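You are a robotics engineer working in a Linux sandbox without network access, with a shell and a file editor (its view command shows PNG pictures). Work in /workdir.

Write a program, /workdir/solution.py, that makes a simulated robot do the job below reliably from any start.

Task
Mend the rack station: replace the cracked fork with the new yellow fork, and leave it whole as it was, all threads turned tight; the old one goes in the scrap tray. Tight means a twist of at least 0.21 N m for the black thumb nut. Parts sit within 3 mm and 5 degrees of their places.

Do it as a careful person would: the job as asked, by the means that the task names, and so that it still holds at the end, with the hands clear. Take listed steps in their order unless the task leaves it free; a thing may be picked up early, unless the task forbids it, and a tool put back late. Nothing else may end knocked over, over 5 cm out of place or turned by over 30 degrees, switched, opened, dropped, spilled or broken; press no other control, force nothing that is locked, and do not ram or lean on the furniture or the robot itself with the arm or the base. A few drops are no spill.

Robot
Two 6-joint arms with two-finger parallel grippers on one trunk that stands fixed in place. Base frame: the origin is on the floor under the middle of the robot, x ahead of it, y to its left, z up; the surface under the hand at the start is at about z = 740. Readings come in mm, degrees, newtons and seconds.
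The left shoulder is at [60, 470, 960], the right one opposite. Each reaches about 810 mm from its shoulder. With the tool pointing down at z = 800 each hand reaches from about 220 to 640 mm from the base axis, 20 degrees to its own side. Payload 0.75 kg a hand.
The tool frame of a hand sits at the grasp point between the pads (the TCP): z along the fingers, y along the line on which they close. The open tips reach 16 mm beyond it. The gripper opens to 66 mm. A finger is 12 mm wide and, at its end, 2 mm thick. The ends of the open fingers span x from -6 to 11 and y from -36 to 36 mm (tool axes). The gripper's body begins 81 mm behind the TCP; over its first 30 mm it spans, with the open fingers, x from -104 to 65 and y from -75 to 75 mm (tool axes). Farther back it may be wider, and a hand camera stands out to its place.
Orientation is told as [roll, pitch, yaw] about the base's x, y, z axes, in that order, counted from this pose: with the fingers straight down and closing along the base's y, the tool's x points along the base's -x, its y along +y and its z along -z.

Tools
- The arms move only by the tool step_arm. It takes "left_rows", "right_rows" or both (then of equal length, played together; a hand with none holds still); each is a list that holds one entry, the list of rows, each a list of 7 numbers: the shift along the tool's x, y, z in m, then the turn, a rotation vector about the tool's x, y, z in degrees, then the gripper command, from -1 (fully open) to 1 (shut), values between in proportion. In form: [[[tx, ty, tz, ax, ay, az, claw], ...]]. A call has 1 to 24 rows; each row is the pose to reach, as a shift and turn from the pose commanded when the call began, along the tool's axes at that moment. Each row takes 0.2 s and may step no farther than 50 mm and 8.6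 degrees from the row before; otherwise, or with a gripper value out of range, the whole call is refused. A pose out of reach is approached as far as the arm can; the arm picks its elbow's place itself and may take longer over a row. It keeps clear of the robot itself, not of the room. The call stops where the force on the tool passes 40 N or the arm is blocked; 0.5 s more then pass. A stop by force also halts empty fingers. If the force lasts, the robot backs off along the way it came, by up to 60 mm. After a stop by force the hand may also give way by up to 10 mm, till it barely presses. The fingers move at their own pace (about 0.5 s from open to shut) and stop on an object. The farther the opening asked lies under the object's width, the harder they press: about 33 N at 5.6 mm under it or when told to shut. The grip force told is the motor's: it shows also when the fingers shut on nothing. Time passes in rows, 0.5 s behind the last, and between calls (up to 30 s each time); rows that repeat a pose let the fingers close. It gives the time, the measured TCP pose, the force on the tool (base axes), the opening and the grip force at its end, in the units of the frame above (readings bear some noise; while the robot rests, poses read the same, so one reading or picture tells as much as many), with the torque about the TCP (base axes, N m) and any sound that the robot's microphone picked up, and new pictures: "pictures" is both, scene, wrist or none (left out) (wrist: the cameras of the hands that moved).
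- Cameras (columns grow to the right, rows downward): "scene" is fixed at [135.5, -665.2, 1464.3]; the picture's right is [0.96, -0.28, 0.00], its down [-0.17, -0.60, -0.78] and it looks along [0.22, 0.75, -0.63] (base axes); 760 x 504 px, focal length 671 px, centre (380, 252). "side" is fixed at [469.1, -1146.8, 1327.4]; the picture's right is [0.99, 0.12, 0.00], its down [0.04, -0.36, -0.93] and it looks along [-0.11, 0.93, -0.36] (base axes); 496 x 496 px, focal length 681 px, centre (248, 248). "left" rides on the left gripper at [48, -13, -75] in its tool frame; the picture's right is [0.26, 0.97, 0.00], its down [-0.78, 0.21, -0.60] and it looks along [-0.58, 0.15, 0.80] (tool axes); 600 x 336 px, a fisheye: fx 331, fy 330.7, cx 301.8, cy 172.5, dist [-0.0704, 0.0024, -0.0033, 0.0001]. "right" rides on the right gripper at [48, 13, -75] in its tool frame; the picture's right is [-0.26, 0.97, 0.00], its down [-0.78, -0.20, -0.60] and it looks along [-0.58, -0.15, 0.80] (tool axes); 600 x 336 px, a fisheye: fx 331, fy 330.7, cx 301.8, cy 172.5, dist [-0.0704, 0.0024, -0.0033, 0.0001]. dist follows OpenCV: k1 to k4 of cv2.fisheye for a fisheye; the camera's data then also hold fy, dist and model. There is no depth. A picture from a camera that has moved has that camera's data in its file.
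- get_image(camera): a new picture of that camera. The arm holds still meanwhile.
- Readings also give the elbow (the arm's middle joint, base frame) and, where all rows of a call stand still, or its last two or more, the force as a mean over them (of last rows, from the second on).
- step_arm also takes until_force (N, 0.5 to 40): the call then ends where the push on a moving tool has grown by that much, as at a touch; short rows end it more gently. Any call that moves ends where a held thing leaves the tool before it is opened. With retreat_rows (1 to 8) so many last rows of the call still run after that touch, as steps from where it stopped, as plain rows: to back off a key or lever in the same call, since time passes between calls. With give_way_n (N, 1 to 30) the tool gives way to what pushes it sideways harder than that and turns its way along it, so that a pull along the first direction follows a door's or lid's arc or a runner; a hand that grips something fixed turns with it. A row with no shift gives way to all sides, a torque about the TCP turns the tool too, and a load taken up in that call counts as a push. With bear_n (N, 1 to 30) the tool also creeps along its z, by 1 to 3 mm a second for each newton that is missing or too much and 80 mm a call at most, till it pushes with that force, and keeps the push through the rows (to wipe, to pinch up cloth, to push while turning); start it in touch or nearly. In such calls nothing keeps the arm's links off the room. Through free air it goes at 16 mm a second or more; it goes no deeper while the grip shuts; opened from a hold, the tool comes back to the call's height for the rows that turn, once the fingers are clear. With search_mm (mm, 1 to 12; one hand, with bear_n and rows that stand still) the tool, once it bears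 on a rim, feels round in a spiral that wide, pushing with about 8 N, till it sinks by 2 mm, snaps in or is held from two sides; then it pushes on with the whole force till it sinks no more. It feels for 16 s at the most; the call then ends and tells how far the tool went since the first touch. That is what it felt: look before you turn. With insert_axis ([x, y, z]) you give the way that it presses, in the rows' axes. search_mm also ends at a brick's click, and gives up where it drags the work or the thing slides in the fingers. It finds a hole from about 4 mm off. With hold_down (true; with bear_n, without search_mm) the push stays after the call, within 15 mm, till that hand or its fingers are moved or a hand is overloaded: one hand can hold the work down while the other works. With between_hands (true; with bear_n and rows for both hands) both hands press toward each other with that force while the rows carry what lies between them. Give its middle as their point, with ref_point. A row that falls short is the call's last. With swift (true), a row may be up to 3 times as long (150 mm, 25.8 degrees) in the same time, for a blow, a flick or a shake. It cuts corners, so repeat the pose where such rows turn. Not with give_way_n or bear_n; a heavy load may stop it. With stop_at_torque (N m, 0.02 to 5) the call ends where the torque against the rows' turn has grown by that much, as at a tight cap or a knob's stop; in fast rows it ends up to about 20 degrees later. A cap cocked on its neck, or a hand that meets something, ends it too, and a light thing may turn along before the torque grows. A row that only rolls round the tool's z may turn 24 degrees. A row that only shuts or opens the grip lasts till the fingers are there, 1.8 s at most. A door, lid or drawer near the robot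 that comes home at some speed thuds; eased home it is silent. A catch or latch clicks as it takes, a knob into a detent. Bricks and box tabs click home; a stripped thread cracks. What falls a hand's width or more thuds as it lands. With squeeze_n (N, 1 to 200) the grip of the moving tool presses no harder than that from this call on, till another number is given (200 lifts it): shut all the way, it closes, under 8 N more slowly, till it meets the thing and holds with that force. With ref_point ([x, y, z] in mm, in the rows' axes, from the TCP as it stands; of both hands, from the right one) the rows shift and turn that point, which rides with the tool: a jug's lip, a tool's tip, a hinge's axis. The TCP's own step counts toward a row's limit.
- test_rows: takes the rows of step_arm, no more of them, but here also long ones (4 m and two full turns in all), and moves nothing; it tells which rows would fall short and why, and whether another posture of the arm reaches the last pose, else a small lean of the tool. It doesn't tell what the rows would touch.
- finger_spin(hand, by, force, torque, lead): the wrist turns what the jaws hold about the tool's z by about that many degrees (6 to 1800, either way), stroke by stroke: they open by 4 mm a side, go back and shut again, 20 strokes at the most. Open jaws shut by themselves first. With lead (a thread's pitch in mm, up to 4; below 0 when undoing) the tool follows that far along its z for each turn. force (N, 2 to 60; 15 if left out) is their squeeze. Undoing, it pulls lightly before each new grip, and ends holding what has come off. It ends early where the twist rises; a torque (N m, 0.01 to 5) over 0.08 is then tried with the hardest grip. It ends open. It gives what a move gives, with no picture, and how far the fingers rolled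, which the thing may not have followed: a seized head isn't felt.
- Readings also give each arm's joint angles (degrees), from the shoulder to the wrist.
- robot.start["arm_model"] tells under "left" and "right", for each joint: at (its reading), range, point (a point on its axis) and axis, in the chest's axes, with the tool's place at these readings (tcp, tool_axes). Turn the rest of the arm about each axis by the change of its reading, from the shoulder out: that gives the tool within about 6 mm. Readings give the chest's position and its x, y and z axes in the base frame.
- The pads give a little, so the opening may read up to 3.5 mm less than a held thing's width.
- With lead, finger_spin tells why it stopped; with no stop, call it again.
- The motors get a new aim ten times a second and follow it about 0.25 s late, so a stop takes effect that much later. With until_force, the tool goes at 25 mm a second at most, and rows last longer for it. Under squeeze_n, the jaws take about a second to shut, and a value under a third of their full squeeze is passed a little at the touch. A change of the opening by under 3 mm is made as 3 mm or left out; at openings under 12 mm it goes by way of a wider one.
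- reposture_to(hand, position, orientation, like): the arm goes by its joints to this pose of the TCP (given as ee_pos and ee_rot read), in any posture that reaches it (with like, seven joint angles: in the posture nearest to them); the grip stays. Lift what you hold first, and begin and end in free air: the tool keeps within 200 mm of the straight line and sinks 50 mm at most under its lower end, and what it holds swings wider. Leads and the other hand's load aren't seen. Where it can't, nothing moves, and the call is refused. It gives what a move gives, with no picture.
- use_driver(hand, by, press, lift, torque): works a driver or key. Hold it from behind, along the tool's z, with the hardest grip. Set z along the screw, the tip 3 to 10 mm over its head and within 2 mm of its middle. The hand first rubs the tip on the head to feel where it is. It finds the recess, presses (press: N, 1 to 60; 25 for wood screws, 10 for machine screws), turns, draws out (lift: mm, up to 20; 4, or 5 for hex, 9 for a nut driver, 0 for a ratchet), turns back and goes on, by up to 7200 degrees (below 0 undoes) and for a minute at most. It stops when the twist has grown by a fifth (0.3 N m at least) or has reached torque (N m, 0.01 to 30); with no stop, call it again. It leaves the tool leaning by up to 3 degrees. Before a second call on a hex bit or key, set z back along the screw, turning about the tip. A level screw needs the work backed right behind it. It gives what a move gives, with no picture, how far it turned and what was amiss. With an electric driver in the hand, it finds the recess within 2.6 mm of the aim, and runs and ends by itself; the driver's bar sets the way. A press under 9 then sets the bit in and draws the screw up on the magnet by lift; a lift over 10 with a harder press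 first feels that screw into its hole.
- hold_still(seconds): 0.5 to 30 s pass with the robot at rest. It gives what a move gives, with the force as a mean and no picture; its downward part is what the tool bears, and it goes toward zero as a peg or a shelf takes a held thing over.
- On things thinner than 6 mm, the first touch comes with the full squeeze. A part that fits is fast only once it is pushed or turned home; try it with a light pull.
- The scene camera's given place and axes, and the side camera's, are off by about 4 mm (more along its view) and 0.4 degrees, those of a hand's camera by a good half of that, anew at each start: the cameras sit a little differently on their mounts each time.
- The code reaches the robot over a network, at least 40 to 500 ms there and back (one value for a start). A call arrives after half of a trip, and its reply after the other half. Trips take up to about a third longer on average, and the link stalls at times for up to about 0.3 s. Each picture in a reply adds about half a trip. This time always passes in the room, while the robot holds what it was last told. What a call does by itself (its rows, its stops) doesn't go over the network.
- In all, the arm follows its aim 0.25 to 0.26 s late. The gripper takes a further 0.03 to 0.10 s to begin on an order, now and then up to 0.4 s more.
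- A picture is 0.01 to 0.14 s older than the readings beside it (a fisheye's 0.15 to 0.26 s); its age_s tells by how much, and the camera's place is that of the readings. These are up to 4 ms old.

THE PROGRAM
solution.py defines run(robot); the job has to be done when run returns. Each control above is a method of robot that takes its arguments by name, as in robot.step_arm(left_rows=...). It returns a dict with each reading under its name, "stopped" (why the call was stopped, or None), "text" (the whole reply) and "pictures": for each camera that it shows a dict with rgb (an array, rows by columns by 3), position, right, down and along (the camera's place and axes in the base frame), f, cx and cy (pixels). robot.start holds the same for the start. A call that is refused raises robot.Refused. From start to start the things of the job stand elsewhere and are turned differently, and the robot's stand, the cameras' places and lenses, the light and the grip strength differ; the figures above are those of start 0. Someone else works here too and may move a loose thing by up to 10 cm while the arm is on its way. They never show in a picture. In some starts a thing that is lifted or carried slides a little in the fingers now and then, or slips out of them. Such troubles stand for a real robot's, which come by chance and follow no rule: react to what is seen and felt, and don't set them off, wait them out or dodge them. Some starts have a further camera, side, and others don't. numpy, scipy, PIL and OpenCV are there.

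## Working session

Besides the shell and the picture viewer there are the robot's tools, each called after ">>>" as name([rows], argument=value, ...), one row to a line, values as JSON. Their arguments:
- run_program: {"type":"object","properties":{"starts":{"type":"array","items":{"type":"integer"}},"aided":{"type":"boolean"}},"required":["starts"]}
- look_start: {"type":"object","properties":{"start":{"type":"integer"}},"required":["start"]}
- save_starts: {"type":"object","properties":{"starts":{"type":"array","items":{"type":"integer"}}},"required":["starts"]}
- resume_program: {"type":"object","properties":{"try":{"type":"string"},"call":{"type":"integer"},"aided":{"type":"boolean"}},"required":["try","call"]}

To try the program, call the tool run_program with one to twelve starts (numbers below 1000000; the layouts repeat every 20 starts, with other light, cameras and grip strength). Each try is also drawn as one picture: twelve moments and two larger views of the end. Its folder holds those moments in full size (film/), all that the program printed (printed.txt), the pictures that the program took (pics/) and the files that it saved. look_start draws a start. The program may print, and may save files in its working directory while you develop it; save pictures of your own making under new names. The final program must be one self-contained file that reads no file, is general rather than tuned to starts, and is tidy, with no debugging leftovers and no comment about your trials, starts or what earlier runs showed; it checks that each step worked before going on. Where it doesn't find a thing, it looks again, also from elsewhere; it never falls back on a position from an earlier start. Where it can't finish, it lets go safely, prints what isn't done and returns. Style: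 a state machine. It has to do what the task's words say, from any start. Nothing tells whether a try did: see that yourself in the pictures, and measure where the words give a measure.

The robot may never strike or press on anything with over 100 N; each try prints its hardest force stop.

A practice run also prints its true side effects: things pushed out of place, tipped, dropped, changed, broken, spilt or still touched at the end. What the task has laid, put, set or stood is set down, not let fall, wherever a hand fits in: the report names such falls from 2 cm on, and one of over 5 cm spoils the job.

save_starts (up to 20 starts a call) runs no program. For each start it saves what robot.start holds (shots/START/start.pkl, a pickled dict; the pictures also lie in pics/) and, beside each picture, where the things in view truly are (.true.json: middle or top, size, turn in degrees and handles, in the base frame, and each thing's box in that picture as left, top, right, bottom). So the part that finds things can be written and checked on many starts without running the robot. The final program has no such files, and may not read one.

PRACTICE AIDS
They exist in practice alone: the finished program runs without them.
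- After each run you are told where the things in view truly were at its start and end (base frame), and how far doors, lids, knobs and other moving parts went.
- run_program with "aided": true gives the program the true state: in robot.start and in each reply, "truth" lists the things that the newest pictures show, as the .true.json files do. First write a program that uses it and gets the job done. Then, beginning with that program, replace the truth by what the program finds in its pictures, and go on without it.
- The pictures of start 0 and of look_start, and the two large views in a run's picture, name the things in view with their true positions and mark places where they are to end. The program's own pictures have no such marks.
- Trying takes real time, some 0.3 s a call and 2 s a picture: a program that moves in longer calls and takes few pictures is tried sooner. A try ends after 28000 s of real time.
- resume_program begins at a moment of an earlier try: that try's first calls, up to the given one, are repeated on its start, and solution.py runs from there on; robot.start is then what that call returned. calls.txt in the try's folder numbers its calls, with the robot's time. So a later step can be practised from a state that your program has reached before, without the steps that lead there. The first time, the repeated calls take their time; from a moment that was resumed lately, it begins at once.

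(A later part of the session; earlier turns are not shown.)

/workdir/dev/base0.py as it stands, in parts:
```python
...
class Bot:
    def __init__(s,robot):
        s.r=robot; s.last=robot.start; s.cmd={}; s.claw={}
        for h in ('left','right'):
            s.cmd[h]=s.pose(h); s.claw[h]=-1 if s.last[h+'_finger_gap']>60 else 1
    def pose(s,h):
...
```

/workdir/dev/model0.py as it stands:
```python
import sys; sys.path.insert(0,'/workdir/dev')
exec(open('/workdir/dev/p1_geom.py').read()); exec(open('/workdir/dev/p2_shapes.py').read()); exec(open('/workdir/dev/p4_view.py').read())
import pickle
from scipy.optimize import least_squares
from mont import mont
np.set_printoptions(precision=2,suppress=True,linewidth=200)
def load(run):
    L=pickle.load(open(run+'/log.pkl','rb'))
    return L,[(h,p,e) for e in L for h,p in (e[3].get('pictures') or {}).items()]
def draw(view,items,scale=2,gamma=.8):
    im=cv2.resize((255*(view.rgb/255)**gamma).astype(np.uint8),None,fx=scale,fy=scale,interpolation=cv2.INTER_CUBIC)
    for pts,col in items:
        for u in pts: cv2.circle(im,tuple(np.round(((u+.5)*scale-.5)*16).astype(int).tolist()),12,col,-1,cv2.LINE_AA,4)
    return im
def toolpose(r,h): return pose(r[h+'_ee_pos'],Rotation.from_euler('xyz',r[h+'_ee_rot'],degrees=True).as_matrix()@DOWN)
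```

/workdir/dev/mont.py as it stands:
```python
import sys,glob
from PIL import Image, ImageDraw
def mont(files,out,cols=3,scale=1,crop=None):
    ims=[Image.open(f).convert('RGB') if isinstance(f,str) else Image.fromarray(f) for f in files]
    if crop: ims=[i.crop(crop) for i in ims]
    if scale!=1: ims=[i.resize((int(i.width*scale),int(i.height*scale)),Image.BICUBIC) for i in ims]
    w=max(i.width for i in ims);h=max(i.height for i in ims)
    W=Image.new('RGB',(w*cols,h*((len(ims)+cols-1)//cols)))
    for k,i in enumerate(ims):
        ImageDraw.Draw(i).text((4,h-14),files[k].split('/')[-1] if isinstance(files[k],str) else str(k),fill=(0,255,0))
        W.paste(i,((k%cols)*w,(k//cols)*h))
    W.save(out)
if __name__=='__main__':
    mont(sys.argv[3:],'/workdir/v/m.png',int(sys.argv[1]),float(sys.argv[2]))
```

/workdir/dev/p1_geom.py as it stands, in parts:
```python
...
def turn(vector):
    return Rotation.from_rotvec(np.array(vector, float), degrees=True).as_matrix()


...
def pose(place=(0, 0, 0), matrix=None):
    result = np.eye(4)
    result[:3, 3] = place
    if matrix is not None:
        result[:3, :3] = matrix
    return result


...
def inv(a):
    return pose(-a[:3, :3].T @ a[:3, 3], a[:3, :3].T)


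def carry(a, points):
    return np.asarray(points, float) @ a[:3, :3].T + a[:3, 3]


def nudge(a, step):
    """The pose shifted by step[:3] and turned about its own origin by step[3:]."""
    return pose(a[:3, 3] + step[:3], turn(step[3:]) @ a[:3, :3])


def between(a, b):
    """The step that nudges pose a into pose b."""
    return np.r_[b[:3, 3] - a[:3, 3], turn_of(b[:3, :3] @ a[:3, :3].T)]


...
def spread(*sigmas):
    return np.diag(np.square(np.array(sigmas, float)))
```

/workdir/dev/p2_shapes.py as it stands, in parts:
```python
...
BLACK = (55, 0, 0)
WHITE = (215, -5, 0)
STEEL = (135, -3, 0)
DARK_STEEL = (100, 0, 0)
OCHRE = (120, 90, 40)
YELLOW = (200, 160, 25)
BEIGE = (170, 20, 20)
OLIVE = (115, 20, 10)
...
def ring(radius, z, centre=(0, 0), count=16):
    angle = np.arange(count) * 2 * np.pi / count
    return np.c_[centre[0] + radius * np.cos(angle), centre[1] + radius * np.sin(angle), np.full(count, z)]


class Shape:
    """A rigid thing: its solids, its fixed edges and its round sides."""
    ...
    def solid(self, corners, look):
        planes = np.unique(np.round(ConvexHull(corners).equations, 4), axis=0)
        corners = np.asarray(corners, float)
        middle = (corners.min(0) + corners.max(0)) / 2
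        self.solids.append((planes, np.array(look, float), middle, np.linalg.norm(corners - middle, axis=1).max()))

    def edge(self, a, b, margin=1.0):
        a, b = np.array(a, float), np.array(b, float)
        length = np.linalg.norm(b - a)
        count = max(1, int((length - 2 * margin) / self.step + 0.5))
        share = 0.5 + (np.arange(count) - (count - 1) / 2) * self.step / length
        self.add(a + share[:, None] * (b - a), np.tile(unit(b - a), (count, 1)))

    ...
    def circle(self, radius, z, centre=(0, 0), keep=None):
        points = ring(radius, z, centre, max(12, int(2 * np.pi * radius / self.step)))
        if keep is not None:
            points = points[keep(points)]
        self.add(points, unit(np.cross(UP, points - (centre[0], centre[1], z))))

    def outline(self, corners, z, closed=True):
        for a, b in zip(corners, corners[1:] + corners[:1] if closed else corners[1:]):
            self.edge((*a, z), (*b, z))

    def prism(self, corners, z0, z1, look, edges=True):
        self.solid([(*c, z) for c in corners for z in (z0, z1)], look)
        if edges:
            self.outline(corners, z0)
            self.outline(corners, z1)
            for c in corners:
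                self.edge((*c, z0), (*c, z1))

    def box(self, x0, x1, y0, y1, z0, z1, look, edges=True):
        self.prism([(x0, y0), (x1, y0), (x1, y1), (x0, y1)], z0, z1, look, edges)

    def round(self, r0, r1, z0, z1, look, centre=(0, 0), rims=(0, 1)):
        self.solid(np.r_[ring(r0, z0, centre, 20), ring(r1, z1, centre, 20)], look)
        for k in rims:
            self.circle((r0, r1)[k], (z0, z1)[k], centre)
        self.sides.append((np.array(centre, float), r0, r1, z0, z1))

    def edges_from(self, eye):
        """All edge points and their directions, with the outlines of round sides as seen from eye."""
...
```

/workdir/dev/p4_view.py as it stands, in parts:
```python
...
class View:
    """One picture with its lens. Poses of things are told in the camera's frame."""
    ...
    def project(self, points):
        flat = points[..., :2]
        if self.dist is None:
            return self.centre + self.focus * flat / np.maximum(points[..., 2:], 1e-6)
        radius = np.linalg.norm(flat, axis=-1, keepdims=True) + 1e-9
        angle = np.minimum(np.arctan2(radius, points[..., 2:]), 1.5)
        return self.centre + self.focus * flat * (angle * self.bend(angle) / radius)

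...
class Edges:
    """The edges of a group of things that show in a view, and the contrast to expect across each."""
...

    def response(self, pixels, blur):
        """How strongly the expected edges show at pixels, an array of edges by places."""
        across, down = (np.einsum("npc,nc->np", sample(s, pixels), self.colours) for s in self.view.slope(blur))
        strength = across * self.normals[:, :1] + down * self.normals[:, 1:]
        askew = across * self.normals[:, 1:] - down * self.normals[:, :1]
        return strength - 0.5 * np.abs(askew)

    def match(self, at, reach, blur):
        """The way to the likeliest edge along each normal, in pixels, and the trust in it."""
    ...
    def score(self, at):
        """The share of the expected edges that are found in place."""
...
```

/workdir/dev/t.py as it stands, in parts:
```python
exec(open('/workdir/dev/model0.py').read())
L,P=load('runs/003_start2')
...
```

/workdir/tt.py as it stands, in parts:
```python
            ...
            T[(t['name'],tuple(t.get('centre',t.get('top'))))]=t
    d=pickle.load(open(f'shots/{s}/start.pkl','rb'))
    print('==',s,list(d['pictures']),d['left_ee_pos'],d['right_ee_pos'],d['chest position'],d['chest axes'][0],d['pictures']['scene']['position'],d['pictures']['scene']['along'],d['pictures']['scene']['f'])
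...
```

```bash
cd /workdir; cat >> dev/model0.py <<'E'
from scipy.spatial import cKDTree
def jac(view,at,points,normals):
    Q=carry(at,points); u=view.project(Q); arm=Q-at[:3,3]
    g=np.stack([np.sum((view.project(Q+.05*e)-u)*normals,1)/.05 for e in np.eye(3)],1)
    return np.c_[g,np.radians(1)*np.cross(arm,g)]
def allpts(group,at):
    P,T=[],[]
    for sh,pl in group:
        a,b=sh.edges_from(inv(at@pl)[:3,3]); P.append(carry(pl,a)); T.append(b@pl[:3,:3].T)
    return np.concatenate(P),np.concatenate(T)
def calibrate(par,free,items,poses,prior,build,sched,psig=3.,verbose=True):
    """items: (view, key, extra); poses[key] camera<-body ; prior[key]=(pose,cov); build(par,extra)->group"""
    keys=list(poses); par=dict(par); par0=dict(par)
    for reach,blur in sched:
        n=len(free)+6*len(keys); H=np.zeros((n,n)); g=np.zeros(n); tot=[]
        cache={}
        def B(name,extra):
            k=(name,repr(extra))
            if k not in cache:
                q=dict(par)
                if name: q[name]+=.2
                cache[k]=build(q,extra)
            return cache[k]
        for view,key,extra in items:
            at=poses[key]; G=B(None,extra); E=Edges(view,G,at)
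            if len(E.points)<5: continue
            way,q=E.match(at,reach,blur); w=E.weights*q/(1+(way/(.3*reach))**2)**2*.5
            J=np.zeros((len(way),n)); o=len(free)+6*keys.index(key); Jp=jac(view,at,E.points,E.normals); J[:,o:o+6]=Jp
            P0,T0=allpts(G,at); i0=cKDTree(P0).query(E.points)[1]
            for j,name in enumerate(free):
                P1,T1=allpts(B(name,extra),at)
                if len(P1)==len(P0): d=P1[i0]-E.points
                else:
                    i1=cKDTree(np.c_[P1,5*T1]).query(np.c_[E.points,5*T0[i0]])[1]; d=P1[i1]-E.points
                tt=T0[i0]; d-=np.sum(d*tt,1)[:,None]*tt
                J[:,j]=np.sum((d@at[:3,:3].T)*Jp[:,:3],1)/.2
            H+=J.T@(J*w[:,None]); g+=J.T@(w*way); tot.append(np.sum(q*(np.abs(way)<1))/q.sum())
        for j,name in enumerate(free): H[j,j]+=1/psig**2; g[j]+=(par0[name]-par[name])/psig**2
        for i,k in enumerate(keys):
            o=len(free)+6*i; I=np.linalg.inv(prior[k][1]); H[o:o+6,o:o+6]+=I; g[o:o+6]+=I@between(poses[k],prior[k][0])
        x=np.linalg.solve(H,g)
        for j,name in enumerate(free): par[name]+=x[j]
        for i,k in enumerate(keys): poses[k]=nudge(poses[k],x[len(free)+6*i:][:6])
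        if verbose: print(reach,'inl %.2f'%np.mean(tot))
    sd=np.sqrt(np.diag(np.linalg.inv(H)))
    print(', '.join('%s=%.2f(%.2f)'%(k,par[k],s) for k,s in zip(free,sd)))
    return par
E
cat > dev/calfinger.py <<'E'
exec(open('/workdir/dev/model0.py').read())
par=dict(xa=10.,xb=0.,zt=15.,th=2.,xk=24.,yk=20.,xr=-13.,cx=21.,cz=-59.,cr=11.,cw=23.,off=0.)
def build(p,gap):
    G=[]
    for s in (-1,1):
        f=Shape(1.5)
        A=(p['xa'],0,p['zt']);B=(p['xb'],0,p['zt']);A2=(p['xa'],s*p['th'],p['zt']);B2=(p['xb'],s*p['th'],p['zt'])
        K=(p['xk'],0,-46);K2=(p['xk'],s*p['yk'],-46);R=(p['xr'],0,-46);R2=(p['xr'],s*p['yk'],-46)
        ext=lambda a,b:np.array(a)+1.35*(np.array(b)-a)
        f.solid([A,B,A2,B2,ext(A,K),ext(A2,K2),ext(B,R),ext(B2,R2)],BLACK)
        for a,b in ((A,B),(A,A2),(A2,K2),(B,ext(B,R))): f.edge(a,b,.3)
        G.append((f,pose((0,s*(gap/2+p['off']),0))))
        k=Shape(1.); k.round(p['cr'],p['cr'],0,p['cw'],BLACK,rims=(1,))
        G.append((k,pose((p['cx'],s*(gap/2+p['off']),p['cz']),turn((-90*s,0,0)))))
    return G
items=[];poses={};prior={}
def add(p,r,h,key,gap):
    v=View(p); items.append((v,key,gap))
    if key not in poses:
        poses[key]=inv(v.told)@toolpose(r,h); prior[key]=(poses[key].copy(),spread(2,2,2,.3,.3,.3))
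for s in range(20):
    d=pickle.load(open(f'shots/{s}/start.pkl','rb'))
    for h in ('left','right'): add(d['pictures'][h],d,h,(s,h),66)
for s in (2,4):
    L,P=load(f'runs/003_start{s}')
    for h,p,e in P:
        if e[0]=='finger': add(p,e[3],h,(s,h),round(e[3][h+'_finger_gap']))
calibrate(par,[],items,poses,prior,build,[(16,2.5),(12,2)])
par=calibrate(par,[k for k in par],items,poses,prior,build,[(14,2),(10,2),(8,1.5),(6,1),(4,1),(3,.8),(2.5,.8),(2.5,.8)],psig=5)
for h in ('left','right'):
    G=np.array([inv(prior[s,h][0])[:3,3] for s in range(20)]);T=np.array([inv(poses[s,h])[:3,3] for s in range(20)])
    print(h,'given',G.mean(0),G.std(0),'fit',T.mean(0),T.std(0),'diff',(T-G).std(0),np.array([between(poses[s,h],prior[s,h][0])[3:] for s in range(20)]).std(0),np.array([between(prior[0,h][0],prior[s,h][0])[3:] for s in range(20)]).std(0))
ims=[]
for i in (0,3,41,43,44,48):
    v,k,g=items[i]; E=Edges(v,build(par,g),poses[k]); ims.append(draw(v,[(v.project(carry(poses[k],E.points)),(0,255,0))],1.5))
mont(ims,'v/m.png',2)
E
time python3 dev/calfinger.py
```

```text
16 inl 0.13
12 inl 0.39

14 inl 0.46
10 inl 0.55
8 inl 0.62
6 inl 0.66
4 inl 0.55
3 inl 0.57
2.5 inl 0.64
2.5 inl 0.63
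xa=9.05(0.35), xb=-2.43(0.45), zt=13.86(0.55), th=0.29(0.21), xk=21.69(0.34), yk=23.75(0.43), xr=-11.85(0.48), cx=13.77(0.89), cz=-56.60(0.56), cr=16.13(0.67), cw=23.45(0.46), off=1.04(0.12)
left given [ 47.7  -12.39 -75.56] [0.45 0.3  0.19] fit [ 47.82 -12.32 -75.92] [1.5  0.84 1.2 ] diff [1.58 0.91 1.2 ] [0.11 0.06 0.11] [0.07 0.06 0.06]
right given [ 47.5   12.66 -75.67] [0.35 0.54 0.17] fit [ 47.47  12.35 -75.35] [1.47 0.87 1.93] diff [1.53 0.82 1.9 ] [0.1  0.06 0.14] [0.06 0.05 0.06]
real	0m8.591s
user	0m13.573s
sys	0m1.666s
```

View /workdir/v/m.png

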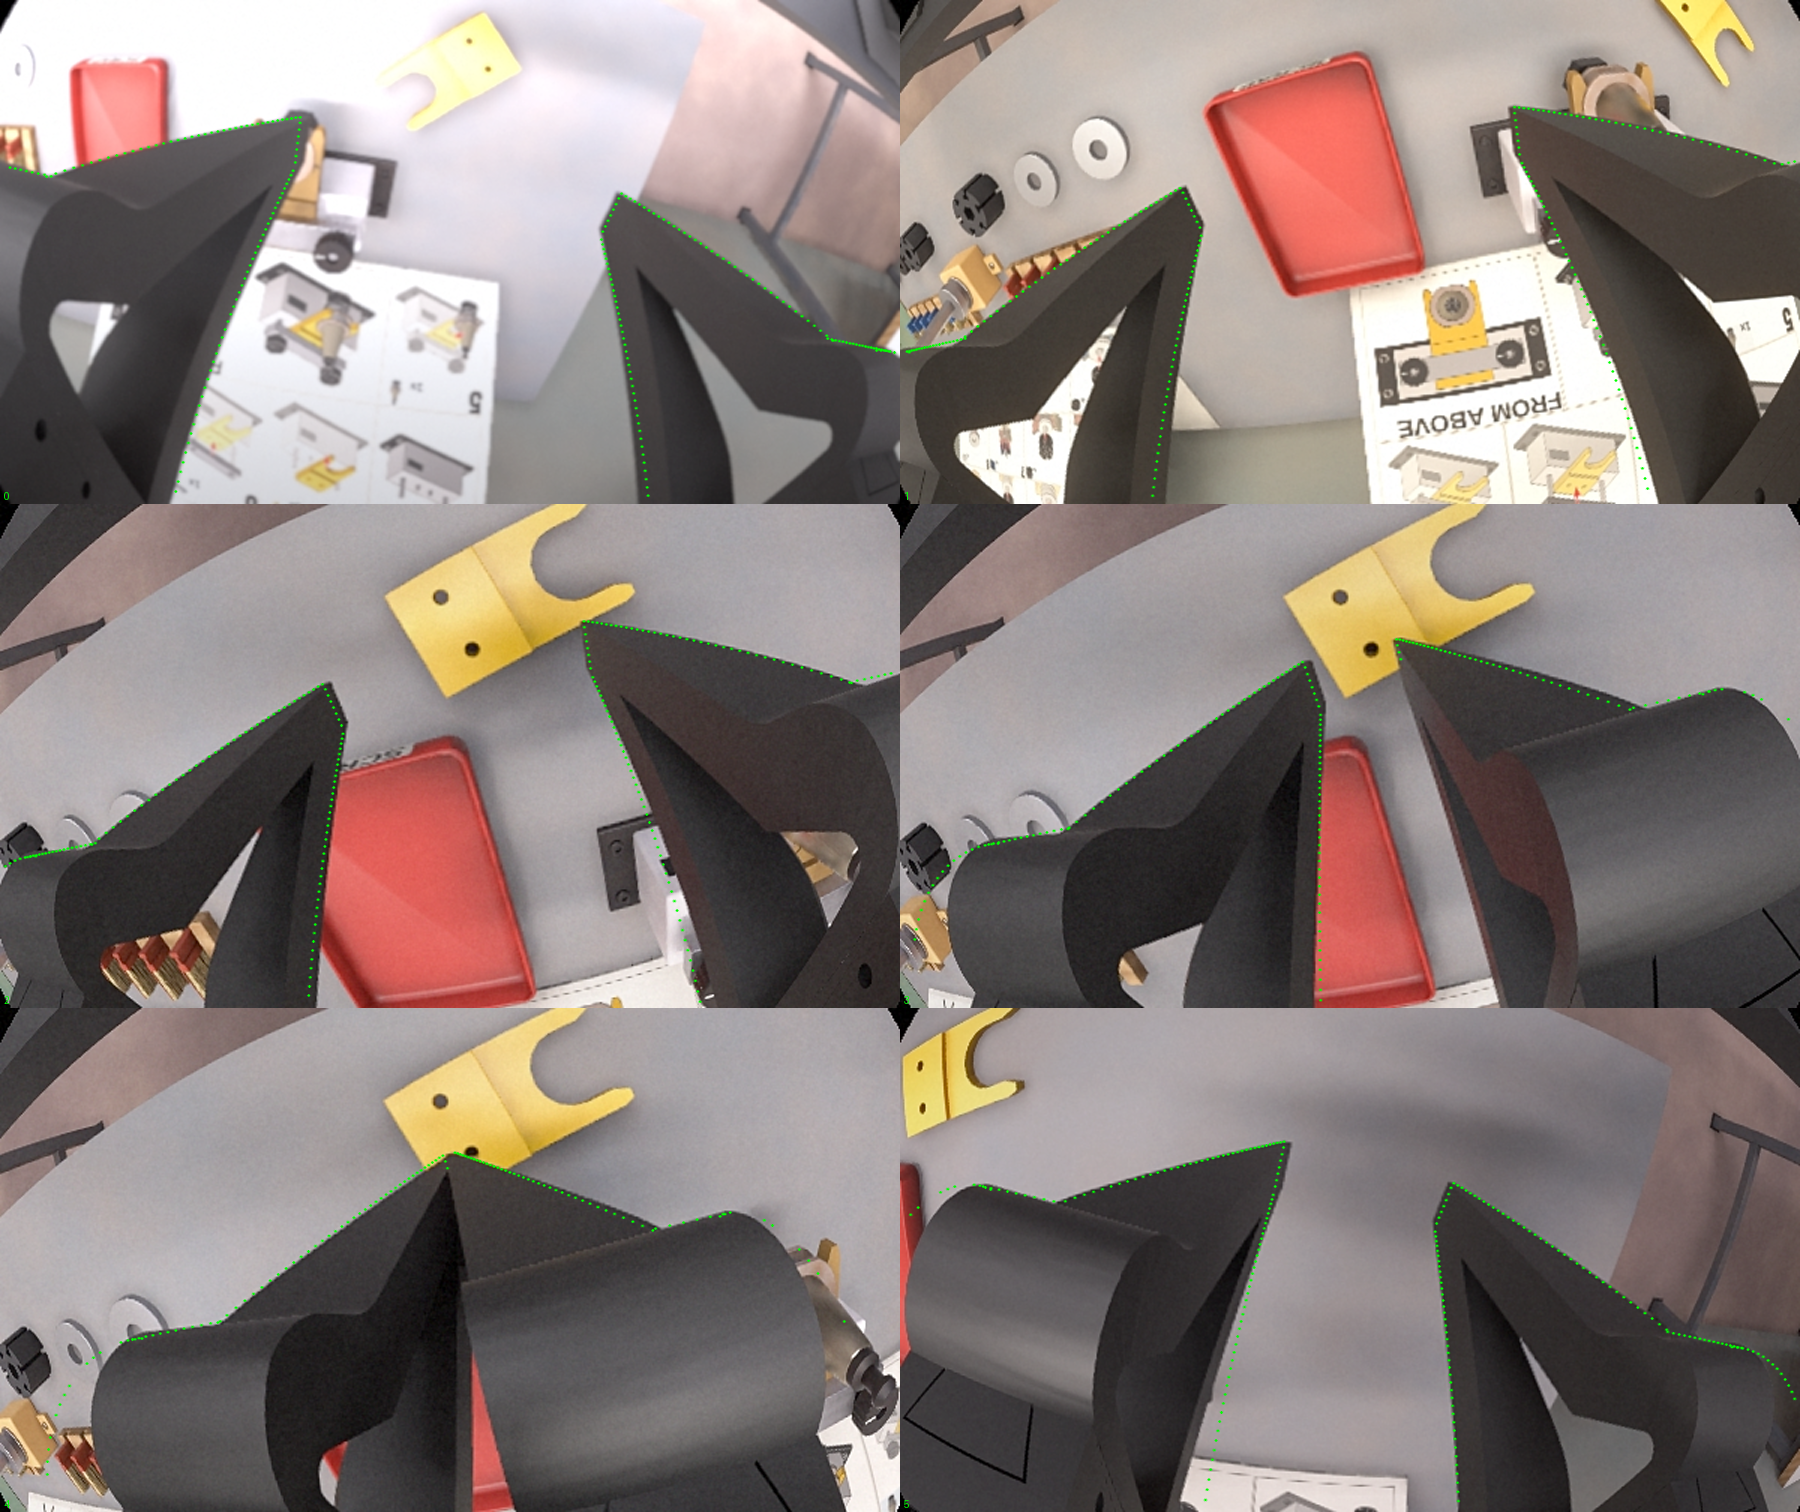

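```bash
cd /workdir; python3 - <<'E'
s=open('dev/calfinger.py').read()
s=s.replace("off=0.)","off=0.,yi=2.5,xm=16.,ym=13.,xn=-7.,yn=1.2)")
s=s.replace("""K=(p['xk'],0,-46);K2=(p['xk'],s*p['yk'],-46);R=(p['xr'],0,-46);""","""K=(p['xk'],s*p['yi'],-46);K2=(p['xk'],s*p['yk'],-46);R=(p['xr'],s*p['yi'],-46);M2=(p['xm'],s*p['ym'],-16);N=(p['xn'],s*p['yn'],-16);""")
s=s.replace("ext(B2,R2)],BLACK)","ext(B2,R2),M2,N],BLACK)")
s=s.replace("(A2,K2),(B,ext(B,R))","(A2,M2),(M2,K2),(B,N),(N,R)")
s=s.replace("k.round(p['cr'],p['cr'],0,p['cw']","k.round(p['cr'],p['cr'],3,p['cw']").replace("cx=21.,cz=-59.,cr=11.","cx=22.,cz=-59.,cr=10.")
s=s.replace("[(16,2.5),(12,2)]","[(16,2.5),(12,2),(12,2)]").replace("(3,.8),(2.5,.8),(2.5,.8)","(4,1),(4,1),(3,.8),(3,.8),(2.5,.8),(2.5,.8)").replace("(0,3,41,43,44,48)","(0,43,44,48)")
open('dev/calfinger.py','w').write(s)
E
time python3 dev/calfinger.py | tail -5
```

```text
2.5 inl 0.86
2.5 inl 0.86
xa=8.74(0.32), xb=-1.17(0.32), zt=14.93(0.35), th=1.72(0.20), xk=21.32(0.35), yk=26.51(0.54), xr=-22.98(0.39), cx=16.33(1.07), cz=-52.83(0.67), cr=11.98(1.14), cw=25.54(0.27), off=-0.00(0.06), yi=5.98(0.11), xm=14.85(0.33), ym=15.38(0.29), xn=-12.21(0.36), yn=3.03(0.08)
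left given [ 47.7  -12.39 -75.56] [0.45 0.3  0.19] fit [ 47.88 -12.9  -75.77] [1.59 1.05 2.3 ] diff [1.7  1.15 2.3 ] [0.1  0.07 0.1 ] [0.07 0.06 0.06]
right given [ 47.5   12.66 -75.67] [0.35 0.54 0.17] fit [ 47.64  12.77 -75.48] [1.78 1.34 2.71] diff [1.82 1.28 2.69] [0.1  0.09 0.16] [0.06 0.05 0.06]
real	0m11.260s
user	0m19.464s
sys	0m1.539s
```

View /workdir/v/m.png

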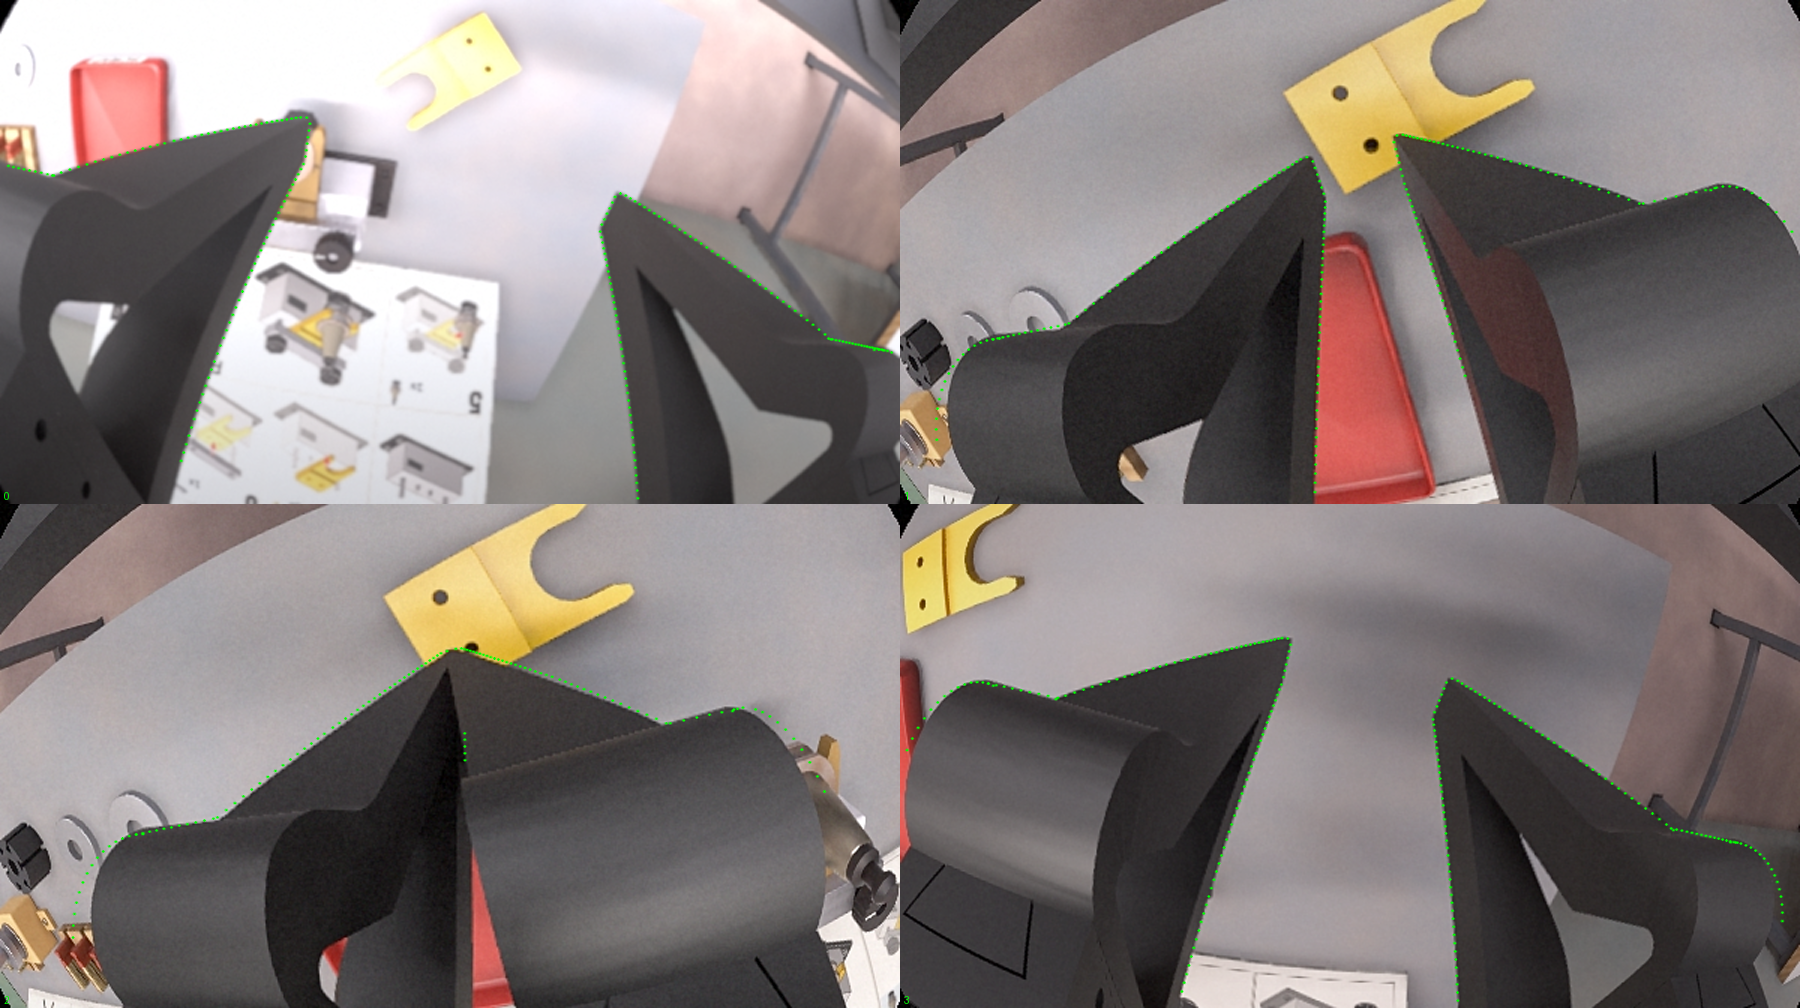

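```bash
cd /workdir; cat >> dev/p4_view.py <<'E'
def image_motion(view, at, points):
    """How the points' pixels move with a nudge of their pose: points by 2 by 6."""
    placed = carry(at, points)
    pixels = view.project(placed)
    shift = np.stack([(view.project(placed + 0.05 * axis) - pixels) / 0.05 for axis in np.eye(3)], -1)
    return np.concatenate([shift, np.radians(1) * np.cross((placed - at[:3, 3])[:, None], shift)], -1)


class Fit:
    """Where a group lies in the camera's frame, how sure that is, and how well its edges show."""

    def __init__(self, at, doubt, score=0.0, count=0):
        self.at, self.doubt, self.score, self.count = at, doubt, score, count


def refine(view, group, at, guess, doubt, others=(), reaches=(6, 4, 3, 2.5, 2.5)):
    """Draws the group from the pose at on to the nearest edges; guess and doubt are what was known before."""
    known = np.linalg.inv(doubt)
    edges, stiffness = None, known
    for k, reach in enumerate(reaches):
        if k % 2 == 0:
            edges = Edges(view, group, at, others)
        if len(edges.points) < 8:
            return Fit(guess, doubt)
        way, quality = edges.match(at, reach, max(0.8, reach / 4))
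        motion = np.einsum("nij,ni->nj", image_motion(view, at, edges.points), edges.normals)
        pull, step = known @ between(at, guess), np.zeros(6)
        for width in (0.7, 0.45, 0.35):
            weight = 0.6 * edges.weights * quality / (1 + ((way - motion @ step) / (width * reach)) ** 2) ** 2
            stiffness = known + motion.T @ (motion * weight[:, None])
            step = np.linalg.solve(stiffness, pull + motion.T @ (weight * way))
        at = nudge(at, step)
    return Fit(at, np.linalg.inv(stiffness), edges.score(at), len(edges.points))


def locate(view, group, guess, doubt, others=(), tries=3):
    """Finds the group in the view within the doubt about its guessed pose."""
    edges = Edges(view, group, guess, others)
    if len(edges.points) < 8:
        return Fit(guess, doubt)
    random = np.random.default_rng(0)
    edges.thin(160)
    pixels = view.project(carry(guess, edges.points))
    root = np.linalg.cholesky(doubt)
    motion = image_motion(view, guess, edges.points) @ root
    _, sizes, axes = np.linalg.svd(motion.reshape(-1, 6) / np.sqrt(len(pixels)), full_matrices=False)
    if sizes[0] < 1.5:
        return refine(view, group, guess, guess, doubt, others)
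    motion = motion @ axes.T
    count = int(np.clip(20 * np.prod(np.maximum(sizes / 1.5, 1)), 300, 5000))
    pool = random.normal(0, 1.2, (count, 6)) * np.minimum(sizes / 3, 1)
    for blur, kept in ((3.0, 40), (2.0, 25), (1.2, 0)):
        found = edges.response(pixels[:, None] + np.einsum("nij,pj->npi", motion, pool), blur)
        merit = edges.weights @ (found / (np.abs(found) + 30)) / edges.weights.sum() - 0.004 * np.sum(pool ** 2, 1)
        pool = pool[np.argsort(-merit)]
        if kept:
            children = np.repeat(distinct(pool, sizes, blur, kept), 40, 0)
            children[np.arange(len(children)) % 40 > 0] += (
                random.normal(0, 1, (len(children) // 40 * 39, 6)) * np.minimum(0.7 * blur / sizes, 0.6))
            pool = children
    starts = [nudge(guess, root @ axes.T @ z) for z in distinct(pool, sizes, 4.0, tries)]
    fits = [refine(view, group, start, guess, doubt, others) for start in starts]
    known = np.linalg.inv(doubt)
    return max(fits, key=lambda f: f.score - 0.004 * between(f.at, guess) @ known @ between(f.at, guess))


def distinct(pool, sizes, apart, count):
    """The first members of the pool that lie some pixels apart."""
    chosen = pool[:1]
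    for member in pool[1:400]:
        if len(chosen) < count and np.linalg.norm((chosen - member) * sizes, axis=1).min() > apart:
            chosen = np.r_[chosen, member[None]]
    return chosen


E
python3 - <<'E'
s=open('/workdir/dev/p4_view.py').read()
s=s.replace('''    def response(self''','''    def thin(self, count):
        index = np.unique(np.linspace(0, len(self.points) - 1, count).astype(int))
        self.points, self.normals = self.points[index], self.normals[index]
        self.colours, self.weights = self.colours[index], self.weights[index]

    def response(self''')
open('/workdir/dev/p4_view.py','w').write(s)
E
cat > dev/p3_parts.py <<'E'
def finger_shapes(side):
    """A finger's blade and knuckle; the blade's tip lies at y = 0."""
    def at(x, y, z):
        return np.array([x, side * y, z])

    front = [at(8.7, 0, 14.9), at(8.7, 1.7, 14.9), at(14.9, 15.4, -16), at(21.3, 26.5, -46)]
    back = [at(-1.2, 0, 14.9), at(-12.2, 3.0, -16), at(-23.0, 6.0, -46)]
    blade = Shape(1.5)
    blade.solid(front + back + [at(-1.2, 1.7, 14.9), at(25.7, 8, -67), at(25.7, 33, -67), at(-30.6, 8, -67),
                                at(-30.6, 33, -67)], BLACK)
    for a, b in [(back[0], front[0]), *zip(front, front[1:]), *zip(back, back[1:])]:
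        blade.edge(a, b, 0.3)
    knuckle = Shape(1.0)
    knuckle.round(12.0, 12.0, 3.0, 25.5, BLACK, rims=())
    return blade, knuckle


FINGERS = {side: finger_shapes(side) for side in (-1, 1)}


def fingers(gap):
    """The fingers in the tool's frame."""
    group = []
    for side, (blade, knuckle) in FINGERS.items():
        group.append((blade, pose((0, side * gap / 2, 0))))
        group.append((knuckle, pose((16.3, side * gap / 2, -52.8), turn((-90 * side, 0, 0)))))
    return group


E
cat > dev/parmodel.py <<'E'
exec(open('/workdir/dev/model0.py').read()); exec(open('/workdir/dev/p3_parts.py').read())
PAR=dict(px=30.,py=86.,pz=6.,bx=23.,by=66.,ly0=-61.,ly1=-27.,lz0=41.,lz1=57.,sr=4.,sz=110.,hubr=8.5,hubz=6.,nr=14.7,nz=19.,bore=4.,
  sx=-23.,fz=10.,slot=18.,tipx=-82.,tipo=26.,tipi=23.,ko=-76.,ki=-72.,holey=14.,holer=3.5,holex=0.,
  flr=23.5,flat=21.,fl1=84.,lo1=69.,lo0=65.,gr=17.5,t0=15.9,t1=9.,tz=132.,pr=8.,pz1=137.,kr=5.5,kz=153.,hexr=19.,hz0=32.,hz1=50.,neck=14.,nose=14.,pinr=3.,pinz=80.,barh=4.5)
def mk_base(p):
    s=Shape()
    s.box(-p['px'],p['px'],-p['py'],p['py'],0,p['pz'],BLACK)
    s.box(-p['bx'],p['bx'],-p['by'],p['by'],p['pz'],70,WHITE)
    x=-p['bx']-.05
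    s.solid([(a,b,c) for a in (x,x+.02) for b in (p['ly0'],p['ly1']) for c in (p['lz0'],p['lz1'])],BLACK)
    q=[(x,p['ly0'],p['lz0']),(x,p['ly1'],p['lz0']),(x,p['ly1'],p['lz1']),(x,p['ly0'],p['lz1'])]
    for a,b in zip(q,q[1:]+q[:1]): s.edge(a,b)
    for y in (-48,48): s.round(p['sr'],p['sr'],70,p['sz'],DARK_STEEL,(0,y))
    for y in (-1,1): s.round(p['pinr'],p['pinr'],70,p['pinz'],DARK_STEEL,(p['holex'],y*p['holey']))
    return s
def mk_bar(p):
    s=Shape(); s.box(-12,12,-62,62,0,12,STEEL); return s
def mk_nut(p):
    s=Shape(1.5); s.round(p['hubr'],p['hubr'],0,p['hubz'],BLACK,rims=(0,)); s.round(p['nr'],p['nr'],p['hubz'],p['nz'],BLACK); return s
def mk_fork(p,look):
    s=Shape(); s.box(p['sx'],22,-28,28,0,14,look)
    A=np.radians(np.linspace(0,90,7))
    for g in (-1,1):
        arc=[(-60+p['slot']*np.cos(a),g*p['slot']*np.sin(a)) for a in A]
        line=arc+[(p['ki'],g*p['slot']),(p['tipx'],g*p['tipi']),(p['tipx'],g*p['tipo']),(p['ko'],g*28),(p['sx'],g*28)]
        for z in (0,p['fz']): s.outline(line,z,False)
        s.prism(line[6:11]+[(-60,g*28)],0,p['fz'],look,False)
        for k in (0,2,4): s.prism([arc[k],arc[k+2],(arc[k+2][0],g*28),(p['sx'],g*28),(p['sx'],arc[k][1])],0,p['fz'],look,False)
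        c=(p['holex'],g*p['holey'])
        s.solid(np.r_[ring(p['holer'],14.02,c),ring(p['holer'],14.04,c)],DARK_STEEL); s.circle(p['holer'],14.04,c)
    return s
def mk_holder(p):
    s=Shape()
    for z0,z1 in ((p['fz']+70,p['fl1']),(p['lo0'],p['lo1'])):
        R=ring(p['flr'],0,count=24); R[:,0]=np.clip(R[:,0],-p['flat'],p['flat'])
        s.solid(np.r_[R+(0,0,z0),R+(0,0,z1)],BEIGE)
        for z in (z0,z1):
            s.circle(p['flr'],z,keep=lambda q:np.abs(q[:,0])<20.5)
            for g in (-1,1): s.edge((g*p['flat'],-10,z),(g*p['flat'],10,z))
    s.round(p['gr'],p['gr'],p['lo1'],p['fz']+70,DARK_STEEL,rims=())
    s.round(p['t0'],p['t1'],p['fl1'],p['tz'],OLIVE)
    s.round(p['pr'],p['pr'],p['tz'],p['pz1'],BLACK)
    s.round(3.5,3.5,p['pz1'],p['kz']-6,BLACK,rims=())
    s.round(p['kr'],p['kr'],p['kz']-6,p['kz']-2,BLACK)
    s.round(p['neck'],p['neck'],p['hz1'],p['lo0'],DARK_STEEL,rims=())
    s.round(p['hexr'],p['hexr'],p['hz0'],p['hz1'],BLACK)
    s.round(p['nose'],p['nose'],28,p['hz0'],BLACK,rims=(0,))
    return s
_c={}
def memo(f,p,*a):
    class Spy(dict):
        def __getitem__(s,k): used.add(k); return dict.__getitem__(s,k)
    for used_,vals,res in _c.setdefault((f.__name__,a),[]):
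        if all(p[k]==v for k,v in zip(used_,vals)): return res
    used=set(); res=f(Spy(p),*a); u=sorted(used); _c[f.__name__,a]=_c[f.__name__,a][-40:]+[(u,[p[k] for k in u],res)]; return res
def build(p,what):
    G=[]
    if 'B' in what: G.append((memo(mk_base,p),pose()))
    if 'b' in what: G.append((memo(mk_bar,p),pose((0,0,84))))
    if 'l' in what: G.append((memo(mk_nut,p),pose((0,48,96))))
    if 'r' in what: G.append((memo(mk_nut,p),pose((0,-48,96))))
    if 'f' in what: G.append((memo(mk_fork,p,OCHRE),pose((0,0,70))))
    if 'y' in what: G.append((memo(mk_fork,p,YELLOW),pose((0,0,70))))
    if 'h' in what: G.append((memo(mk_holder,p),pose((-60,0,0))))
    return G
def mount(d,h):
    v=View(d['pictures'][h]); g=inv(v.told)@toolpose(d,h)
    f=locate(v,fingers(d[h+'_finger_gap']),g,spread(2,2,2.5,.25,.25,.25)); return inv(f.at),f.score
def tool_doubt(cam,tool,body,C):
    """doubt of a body in the camera frame from the doubt C of the tool in the world"""
    R=cam[:3,:3].T; G=np.zeros((6,6)); G[:3,:3]=G[3:,3:]=-R; G[:3,3:]=np.radians(1)*R@np.cross(np.eye(3),body[:3,3]-tool[:3,3])
    return G@C@G.T
E
cat > dev/calstation.py <<'E'
exec(open('/workdir/dev/parmodel.py').read())
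import time
items=[];poses={};prior={};info={}
for run,s,O in (('runs/002_start0',0,(455,-10)),('runs/003_start2',2,(455,40)),('runs/003_start4',4,(405,-10))):
    d=pickle.load(open(f'shots/{s}/start.pkl','rb')); M={h:mount(d,h) for h in ('left','right')}; print({h:(m[0][:3,3],m[1]) for h,m in M.items()})
    L,P=load(run); S=pose((*O,740))
    for i,(h,p,e) in enumerate(P):
        if e[0]!='go': continue
        r=e[3]; v=View(p); T=toolpose(r,h); cam=T@M[h][0]
        v.blockers=[(a,inv(M[h][0])@b) for a,b in fingers(r[h+'_finger_gap'])]
        g=inv(cam)@S; C=tool_doubt(cam,T,S,spread(6,6,6,3,3,2)); t=time.time()
        f=locate(v,build(PAR,'Bblrfh'),g,C)
        if f.score>.3 and f.count>150: items.append((v,(s,i),'Bblrfh')); poses[s,i]=f.at; prior[s,i]=(g,C); info[s,i]=(h,T,M[h][0],S,r)
        else: print(s,i,h,'%.2f %d %.2fs'%(f.score,f.count,time.time()-t))
free=[k for k in PAR if k not in 'holey holer holex pinr pinz barh sz bore nz'.split()]
par=calibrate(PAR,free,items,poses,prior,build,[(5,1.2),(4,1),(4,1),(3,.8),(3,.8),(2.5,.8),(2.5,.8)],psig=2)
pickle.dump((par,poses,info),open('dev/cal1.pkl','wb'))
for k,(h,T,M,S,r) in info.items():
    Tt=S@inv(poses[k])@inv(M); print(k,h[0],np.round(np.delete(r[h+'_joint angles'],2)),between(T,Tt).round(1))
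ims=[]
for i in (1,4,8,14,22,42):
    v,k,g=items[i]; E=Edges(v,build(par,g),poses[k]); ims.append(draw(v,[(v.project(carry(poses[k],E.points)),(0,255,0))],2.5)[:750,500:1400])
mont(ims,'v/m.png',2)
E
time python3 dev/calstation.py
```

```text
{'left': (array([ 47.47, -14.09, -75.36]), 0.7998680575864636), 'right': (array([ 47.31,  11.42, -73.52]), 0.8428379440386944)}
{'left': (array([ 47.67, -14.43, -76.18]), 0.8454294153829908), 'right': (array([ 45.08,  10.03, -71.62]), 0.8776222517676455)}
{'left': (array([ 47.91, -12.98, -76.98]), 0.7802845383125593), 'right': (array([ 47.83,  13.89, -77.06]), 0.8779340392999418)}
5 inl 0.72
4 inl 0.85
4 inl 0.88
3 inl 0.90
3 inl 0.91
2.5 inl 0.91
2.5 inl 0.91
px=29.75(0.07), py=84.69(0.08), pz=6.41(0.16), bx=24.60(0.06), by=65.59(0.05), ly0=-60.35(0.13), ly1=-25.73(0.28), lz0=38.65(0.21), lz1=55.28(0.17), sr=3.85(0.14), hubr=8.06(0.13), hubz=7.18(0.10), nr=14.66(0.02), sx=-23.77(0.10), fz=9.95(0.13), slot=18.31(0.49), tipx=-82.00(0.18), tipo=26.02(0.35), tipi=21.69(0.24), ko=-76.29(0.96), ki=-72.35(1.44), flr=23.28(0.04), flat=20.92(0.08), fl1=83.77(0.11), lo1=65.91(0.21), lo0=65.83(0.20), gr=18.00(0.65), t0=15.80(0.04), t1=8.40(0.05), tz=132.77(0.14), pr=8.05(0.05), pz1=136.35(0.19), kr=6.01(0.05), kz=153.49(0.19), hexr=18.21(0.18), hz0=33.45(0.46), hz1=50.10(0.90), neck=14.00(2.00), nose=15.41(0.16)
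(0, 0) r [52. 38. 47.  0. 96. 52.] [ 1.5 -7.8 -0.3  0.9  4.3  3.3]
(0, 1) r [54. 42. 48.  0. 90. 54.] [ 2.1 -8.1 -0.1  0.8  4.3  2.9]
(0, 2) r [51. 42. 53.  0. 86. 51.] [ 1.6 -7.7 -0.1  1.   4.3  2.5]
(0, 3) r [50. 38. 61. -0. 82.  5.] [ 1.4 -7.6 -0.3  1.1  4.4  2.4]
(0, 4) r [ 47.  40.  56.   0.  84. -34.] [ 0.5 -6.8  0.1  1.1  3.9  2.4]
(0, 5) r [47. 45. 53.  0. 83.  1.] [ 1.6 -7.3 -0.6  1.3  4.1  2.5]
(0, 6) r [49. 38. 60.  0. 83. 49.] [ 1.2 -7.5 -0.2  1.2  4.2  2.4]
(0, 7) r [58. 35. 70. -0. 76. 58.] [ 1.7 -8.3 -0.   0.4  4.5  1.8]
(0, 8) r [ 66.  34.  84. -22.  56.  78.] [  4.1 -13.7  -4.   -1.9   4.    0. ]
(0, 9) r [ 73.  38.  92. -53.  50. 108.] [  9.7 -20.7  -5.5  -3.2   2.4  -1.6]
(0, 10) r [58. 29. 75. -0. 77. 58.] [ 0.9 -8.4 -0.1  0.5  4.4  1.9]
(0, 11) r [ 43.  60.  17.  14. 111.  47.] [ -1.2 -11.6  -4.5   1.5   4.3   3.9]
(0, 13) l [53. 40. 44.  0. 97. 53.] [ 2.   0.6 -1.3  1.2 -0.2 -1.6]
(0, 14) l [54. 44. 44.  0. 91. 54.] [ 2.2  1.3 -1.1  1.2 -0.3 -1.8]
(0, 15) l [51. 42. 54.  0. 85.  6.] [ 2.   1.8 -1.5  0.8 -0.2 -1.9]
(0, 16) l [ 48.  42.  53.   0.  86. -32.] [ 1.2  1.2 -1.3  0.8 -0.5 -1.9]
(0, 17) l [53. 24. 89.  0. 68. 52.] [-2.1  2.2 -1.5  1.2 -0.8 -1.4]
(0, 18) l [54. 30. 93.  0. 56. 54.] [-1.2  2.3 -2.7  0.7 -1.  -1.4]
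(0, 19) l [55. 30. 93.  0. 56. 11.] [ 1.2  3.3 -1.5  0.9 -0.1 -2. ]
(2, 0) r [56. 44. 34.  0. 93. 56.] [-1.4  3.4  3.4  2.4  0.6 -1.1]
(2, 1) r [56. 51. 30.  0. 94. 56.] [-1.9  3.8  3.4  2.4  0.6 -1.1]
(2, 2) r [54. 53. 31.  0. 97.  9.] [-1.8  4.1  2.3  2.5  0.5 -1.1]
(2, 3) r [ 50.  53.  31.   0.  96. -30.] [-2.   4.1  1.9  2.4  0.1 -1.1]
(2, 4) r [ 50.  56.  31.   0.  88. -11.] [-1.8  4.1  2.1  2.4  0.2 -1.2]
(2, 5) r [61. 45. 49. -0. 88. 61.] [-2.   4.7  3.1  2.3  0.8 -1.4]
(2, 6) r [62. 44. 59. -0. 76. 62.] [-2.4  6.   3.4  2.3  1.  -1.7]
(2, 7) r [62. 43. 52. -0. 86. 62.] [-2.3  5.2  3.1  2.3  0.8 -1.5]
(2, 8) r [57. 53. 30.  0. 90. 57.] [-1.6  4.2  3.3  2.4  0.7 -1.2]
(2, 9) r [56. 53. 29.  0. 95. 85.] [-1.9  3.7  3.   2.2  0.6 -1.2]
(2, 16) l [51. 32. 54.  0. 94. 51.] [ 0.8 -5.4 -2.2  1.4 -3.6 -1.8]
(2, 17) l [52. 35. 59.  0. 86. 52.] [ 0.9 -5.7 -2.1  1.4 -3.5 -2.3]
(2, 18) l [48. 35. 66.  0. 80.  3.] [ 0.8 -4.8 -2.6  1.4 -3.4 -2.8]
(2, 19) l [ 44.  35.  64.   0.  82. -36.] [ 0.4 -4.8 -3.   1.7 -3.6 -2.6]
(2, 20) l [ 44.  42.  57.   0.  82. -16.] [ 0.3 -4.7 -2.7  1.7 -3.5 -2.6]
(2, 21) l [56. 28. 76. -0. 76. 56.] [ 0.8 -5.4 -2.   1.1 -3.4 -2.8]
(2, 22) l [57. 30. 84. -0. 65. 57.] [ 0.2 -5.5 -1.9  1.  -3.  -3.4]
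(2, 23) l [57. 27. 80. -0. 75. 57.] [ 0.7 -5.4 -2.4  1.  -3.3 -2.9]
(2, 24) l [53. 38. 57. -0. 85. 53.] [ 0.8 -5.5 -2.7  1.4 -3.4 -2.3]
(2, 25) l [51. 36. 62.  0. 84. 81.] [ 0.4 -5.2 -2.2  1.5 -3.5 -2.4]
(4, 0) r [58. 32. 55. -0. 93. 58.] [ 2.2 -2.2 -0.6 -0.9  0.6  1.1]
(4, 1) r [58. 34. 60. -0. 85. 58.] [ 2.2 -2.7 -0.6 -0.8  0.5  1.1]
(4, 2) r [55. 33. 69. -0. 79. 10.] [ 2.5 -2.5 -1.3 -0.6  0.6  1.1]
(4, 3) r [ 51.  33.  69.   0.  79. -29.] [ 1.5 -1.8 -1.1 -0.7  0.3  1.2]
(4, 4) r [ 50.  39.  62.  -0.  80. -10.] [ 1.6 -2.1 -1.3 -0.6  0.4  1.1]
(4, 5) r [63. 28. 77. -0. 76. 63.] [ 2.3 -2.7 -1.  -1.   0.6  0.9]
(4, 6) r [64. 31. 84. -0. 65. 64.] [ 2.8 -2.9 -0.7 -1.   0.7  0.8]
(4, 7) r [64. 27. 79. -0. 75. 64.] [ 2.5 -2.8 -0.8 -0.9  0.6  1. ]
(4, 8) r [59. 37. 59. -0. 84. 59.] [ 2.5 -2.5 -0.9 -0.9  0.6  1. ]
(4, 9) r [58. 34. 64. -0. 83. 87.] [ 2.5 -2.7 -1.  -0.9  0.7  1. ]
(4, 16) l [59. 36. 48. -0. 96. 59.] [ 4.4  8.7 -0.3  1.8  2.4  0.4]
(4, 17) l [59. 38. 53. -0. 88. 59.] [ 4.6  8.8 -0.6  1.9  2.4  0.5]
(4, 18) l [56. 36. 63. -0. 81. 11.] [ 4.   8.6 -1.1  1.5  2.6  0.5]
(4, 19) l [ 52.  36.  63.   0.  82. -28.] [ 3.   7.5 -1.1  1.6  2.5  0.8]
(4, 20) l [52. 43. 55. -0. 83. -9.] [ 3.3  7.9 -1.2  1.4  2.3  0.7]
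(4, 21) l [64. 32. 71. -0. 78. 64.] [ 5.   8.9 -0.3  2.1  2.4  0.8]
(4, 22) l [65. 34. 78. -0. 68. 65.] [ 5.3  9.3 -0.8  2.2  2.4  1.1]
(4, 23) l [65. 31. 72. -0. 78. 65.] [4.3 8.8 0.  2.  2.3 0.9]
(4, 24) l [60. 42. 50. -0. 88. 60.] [ 4.6  8.7 -0.8  2.   2.4  0.6]
(4, 25) l [59. 39. 56. -0. 86. 88.] [ 4.4  8.6 -0.4  1.9  2.4  0.7]
real	0m47.260s
user	1m17.165s
sys	0m1.937s
```

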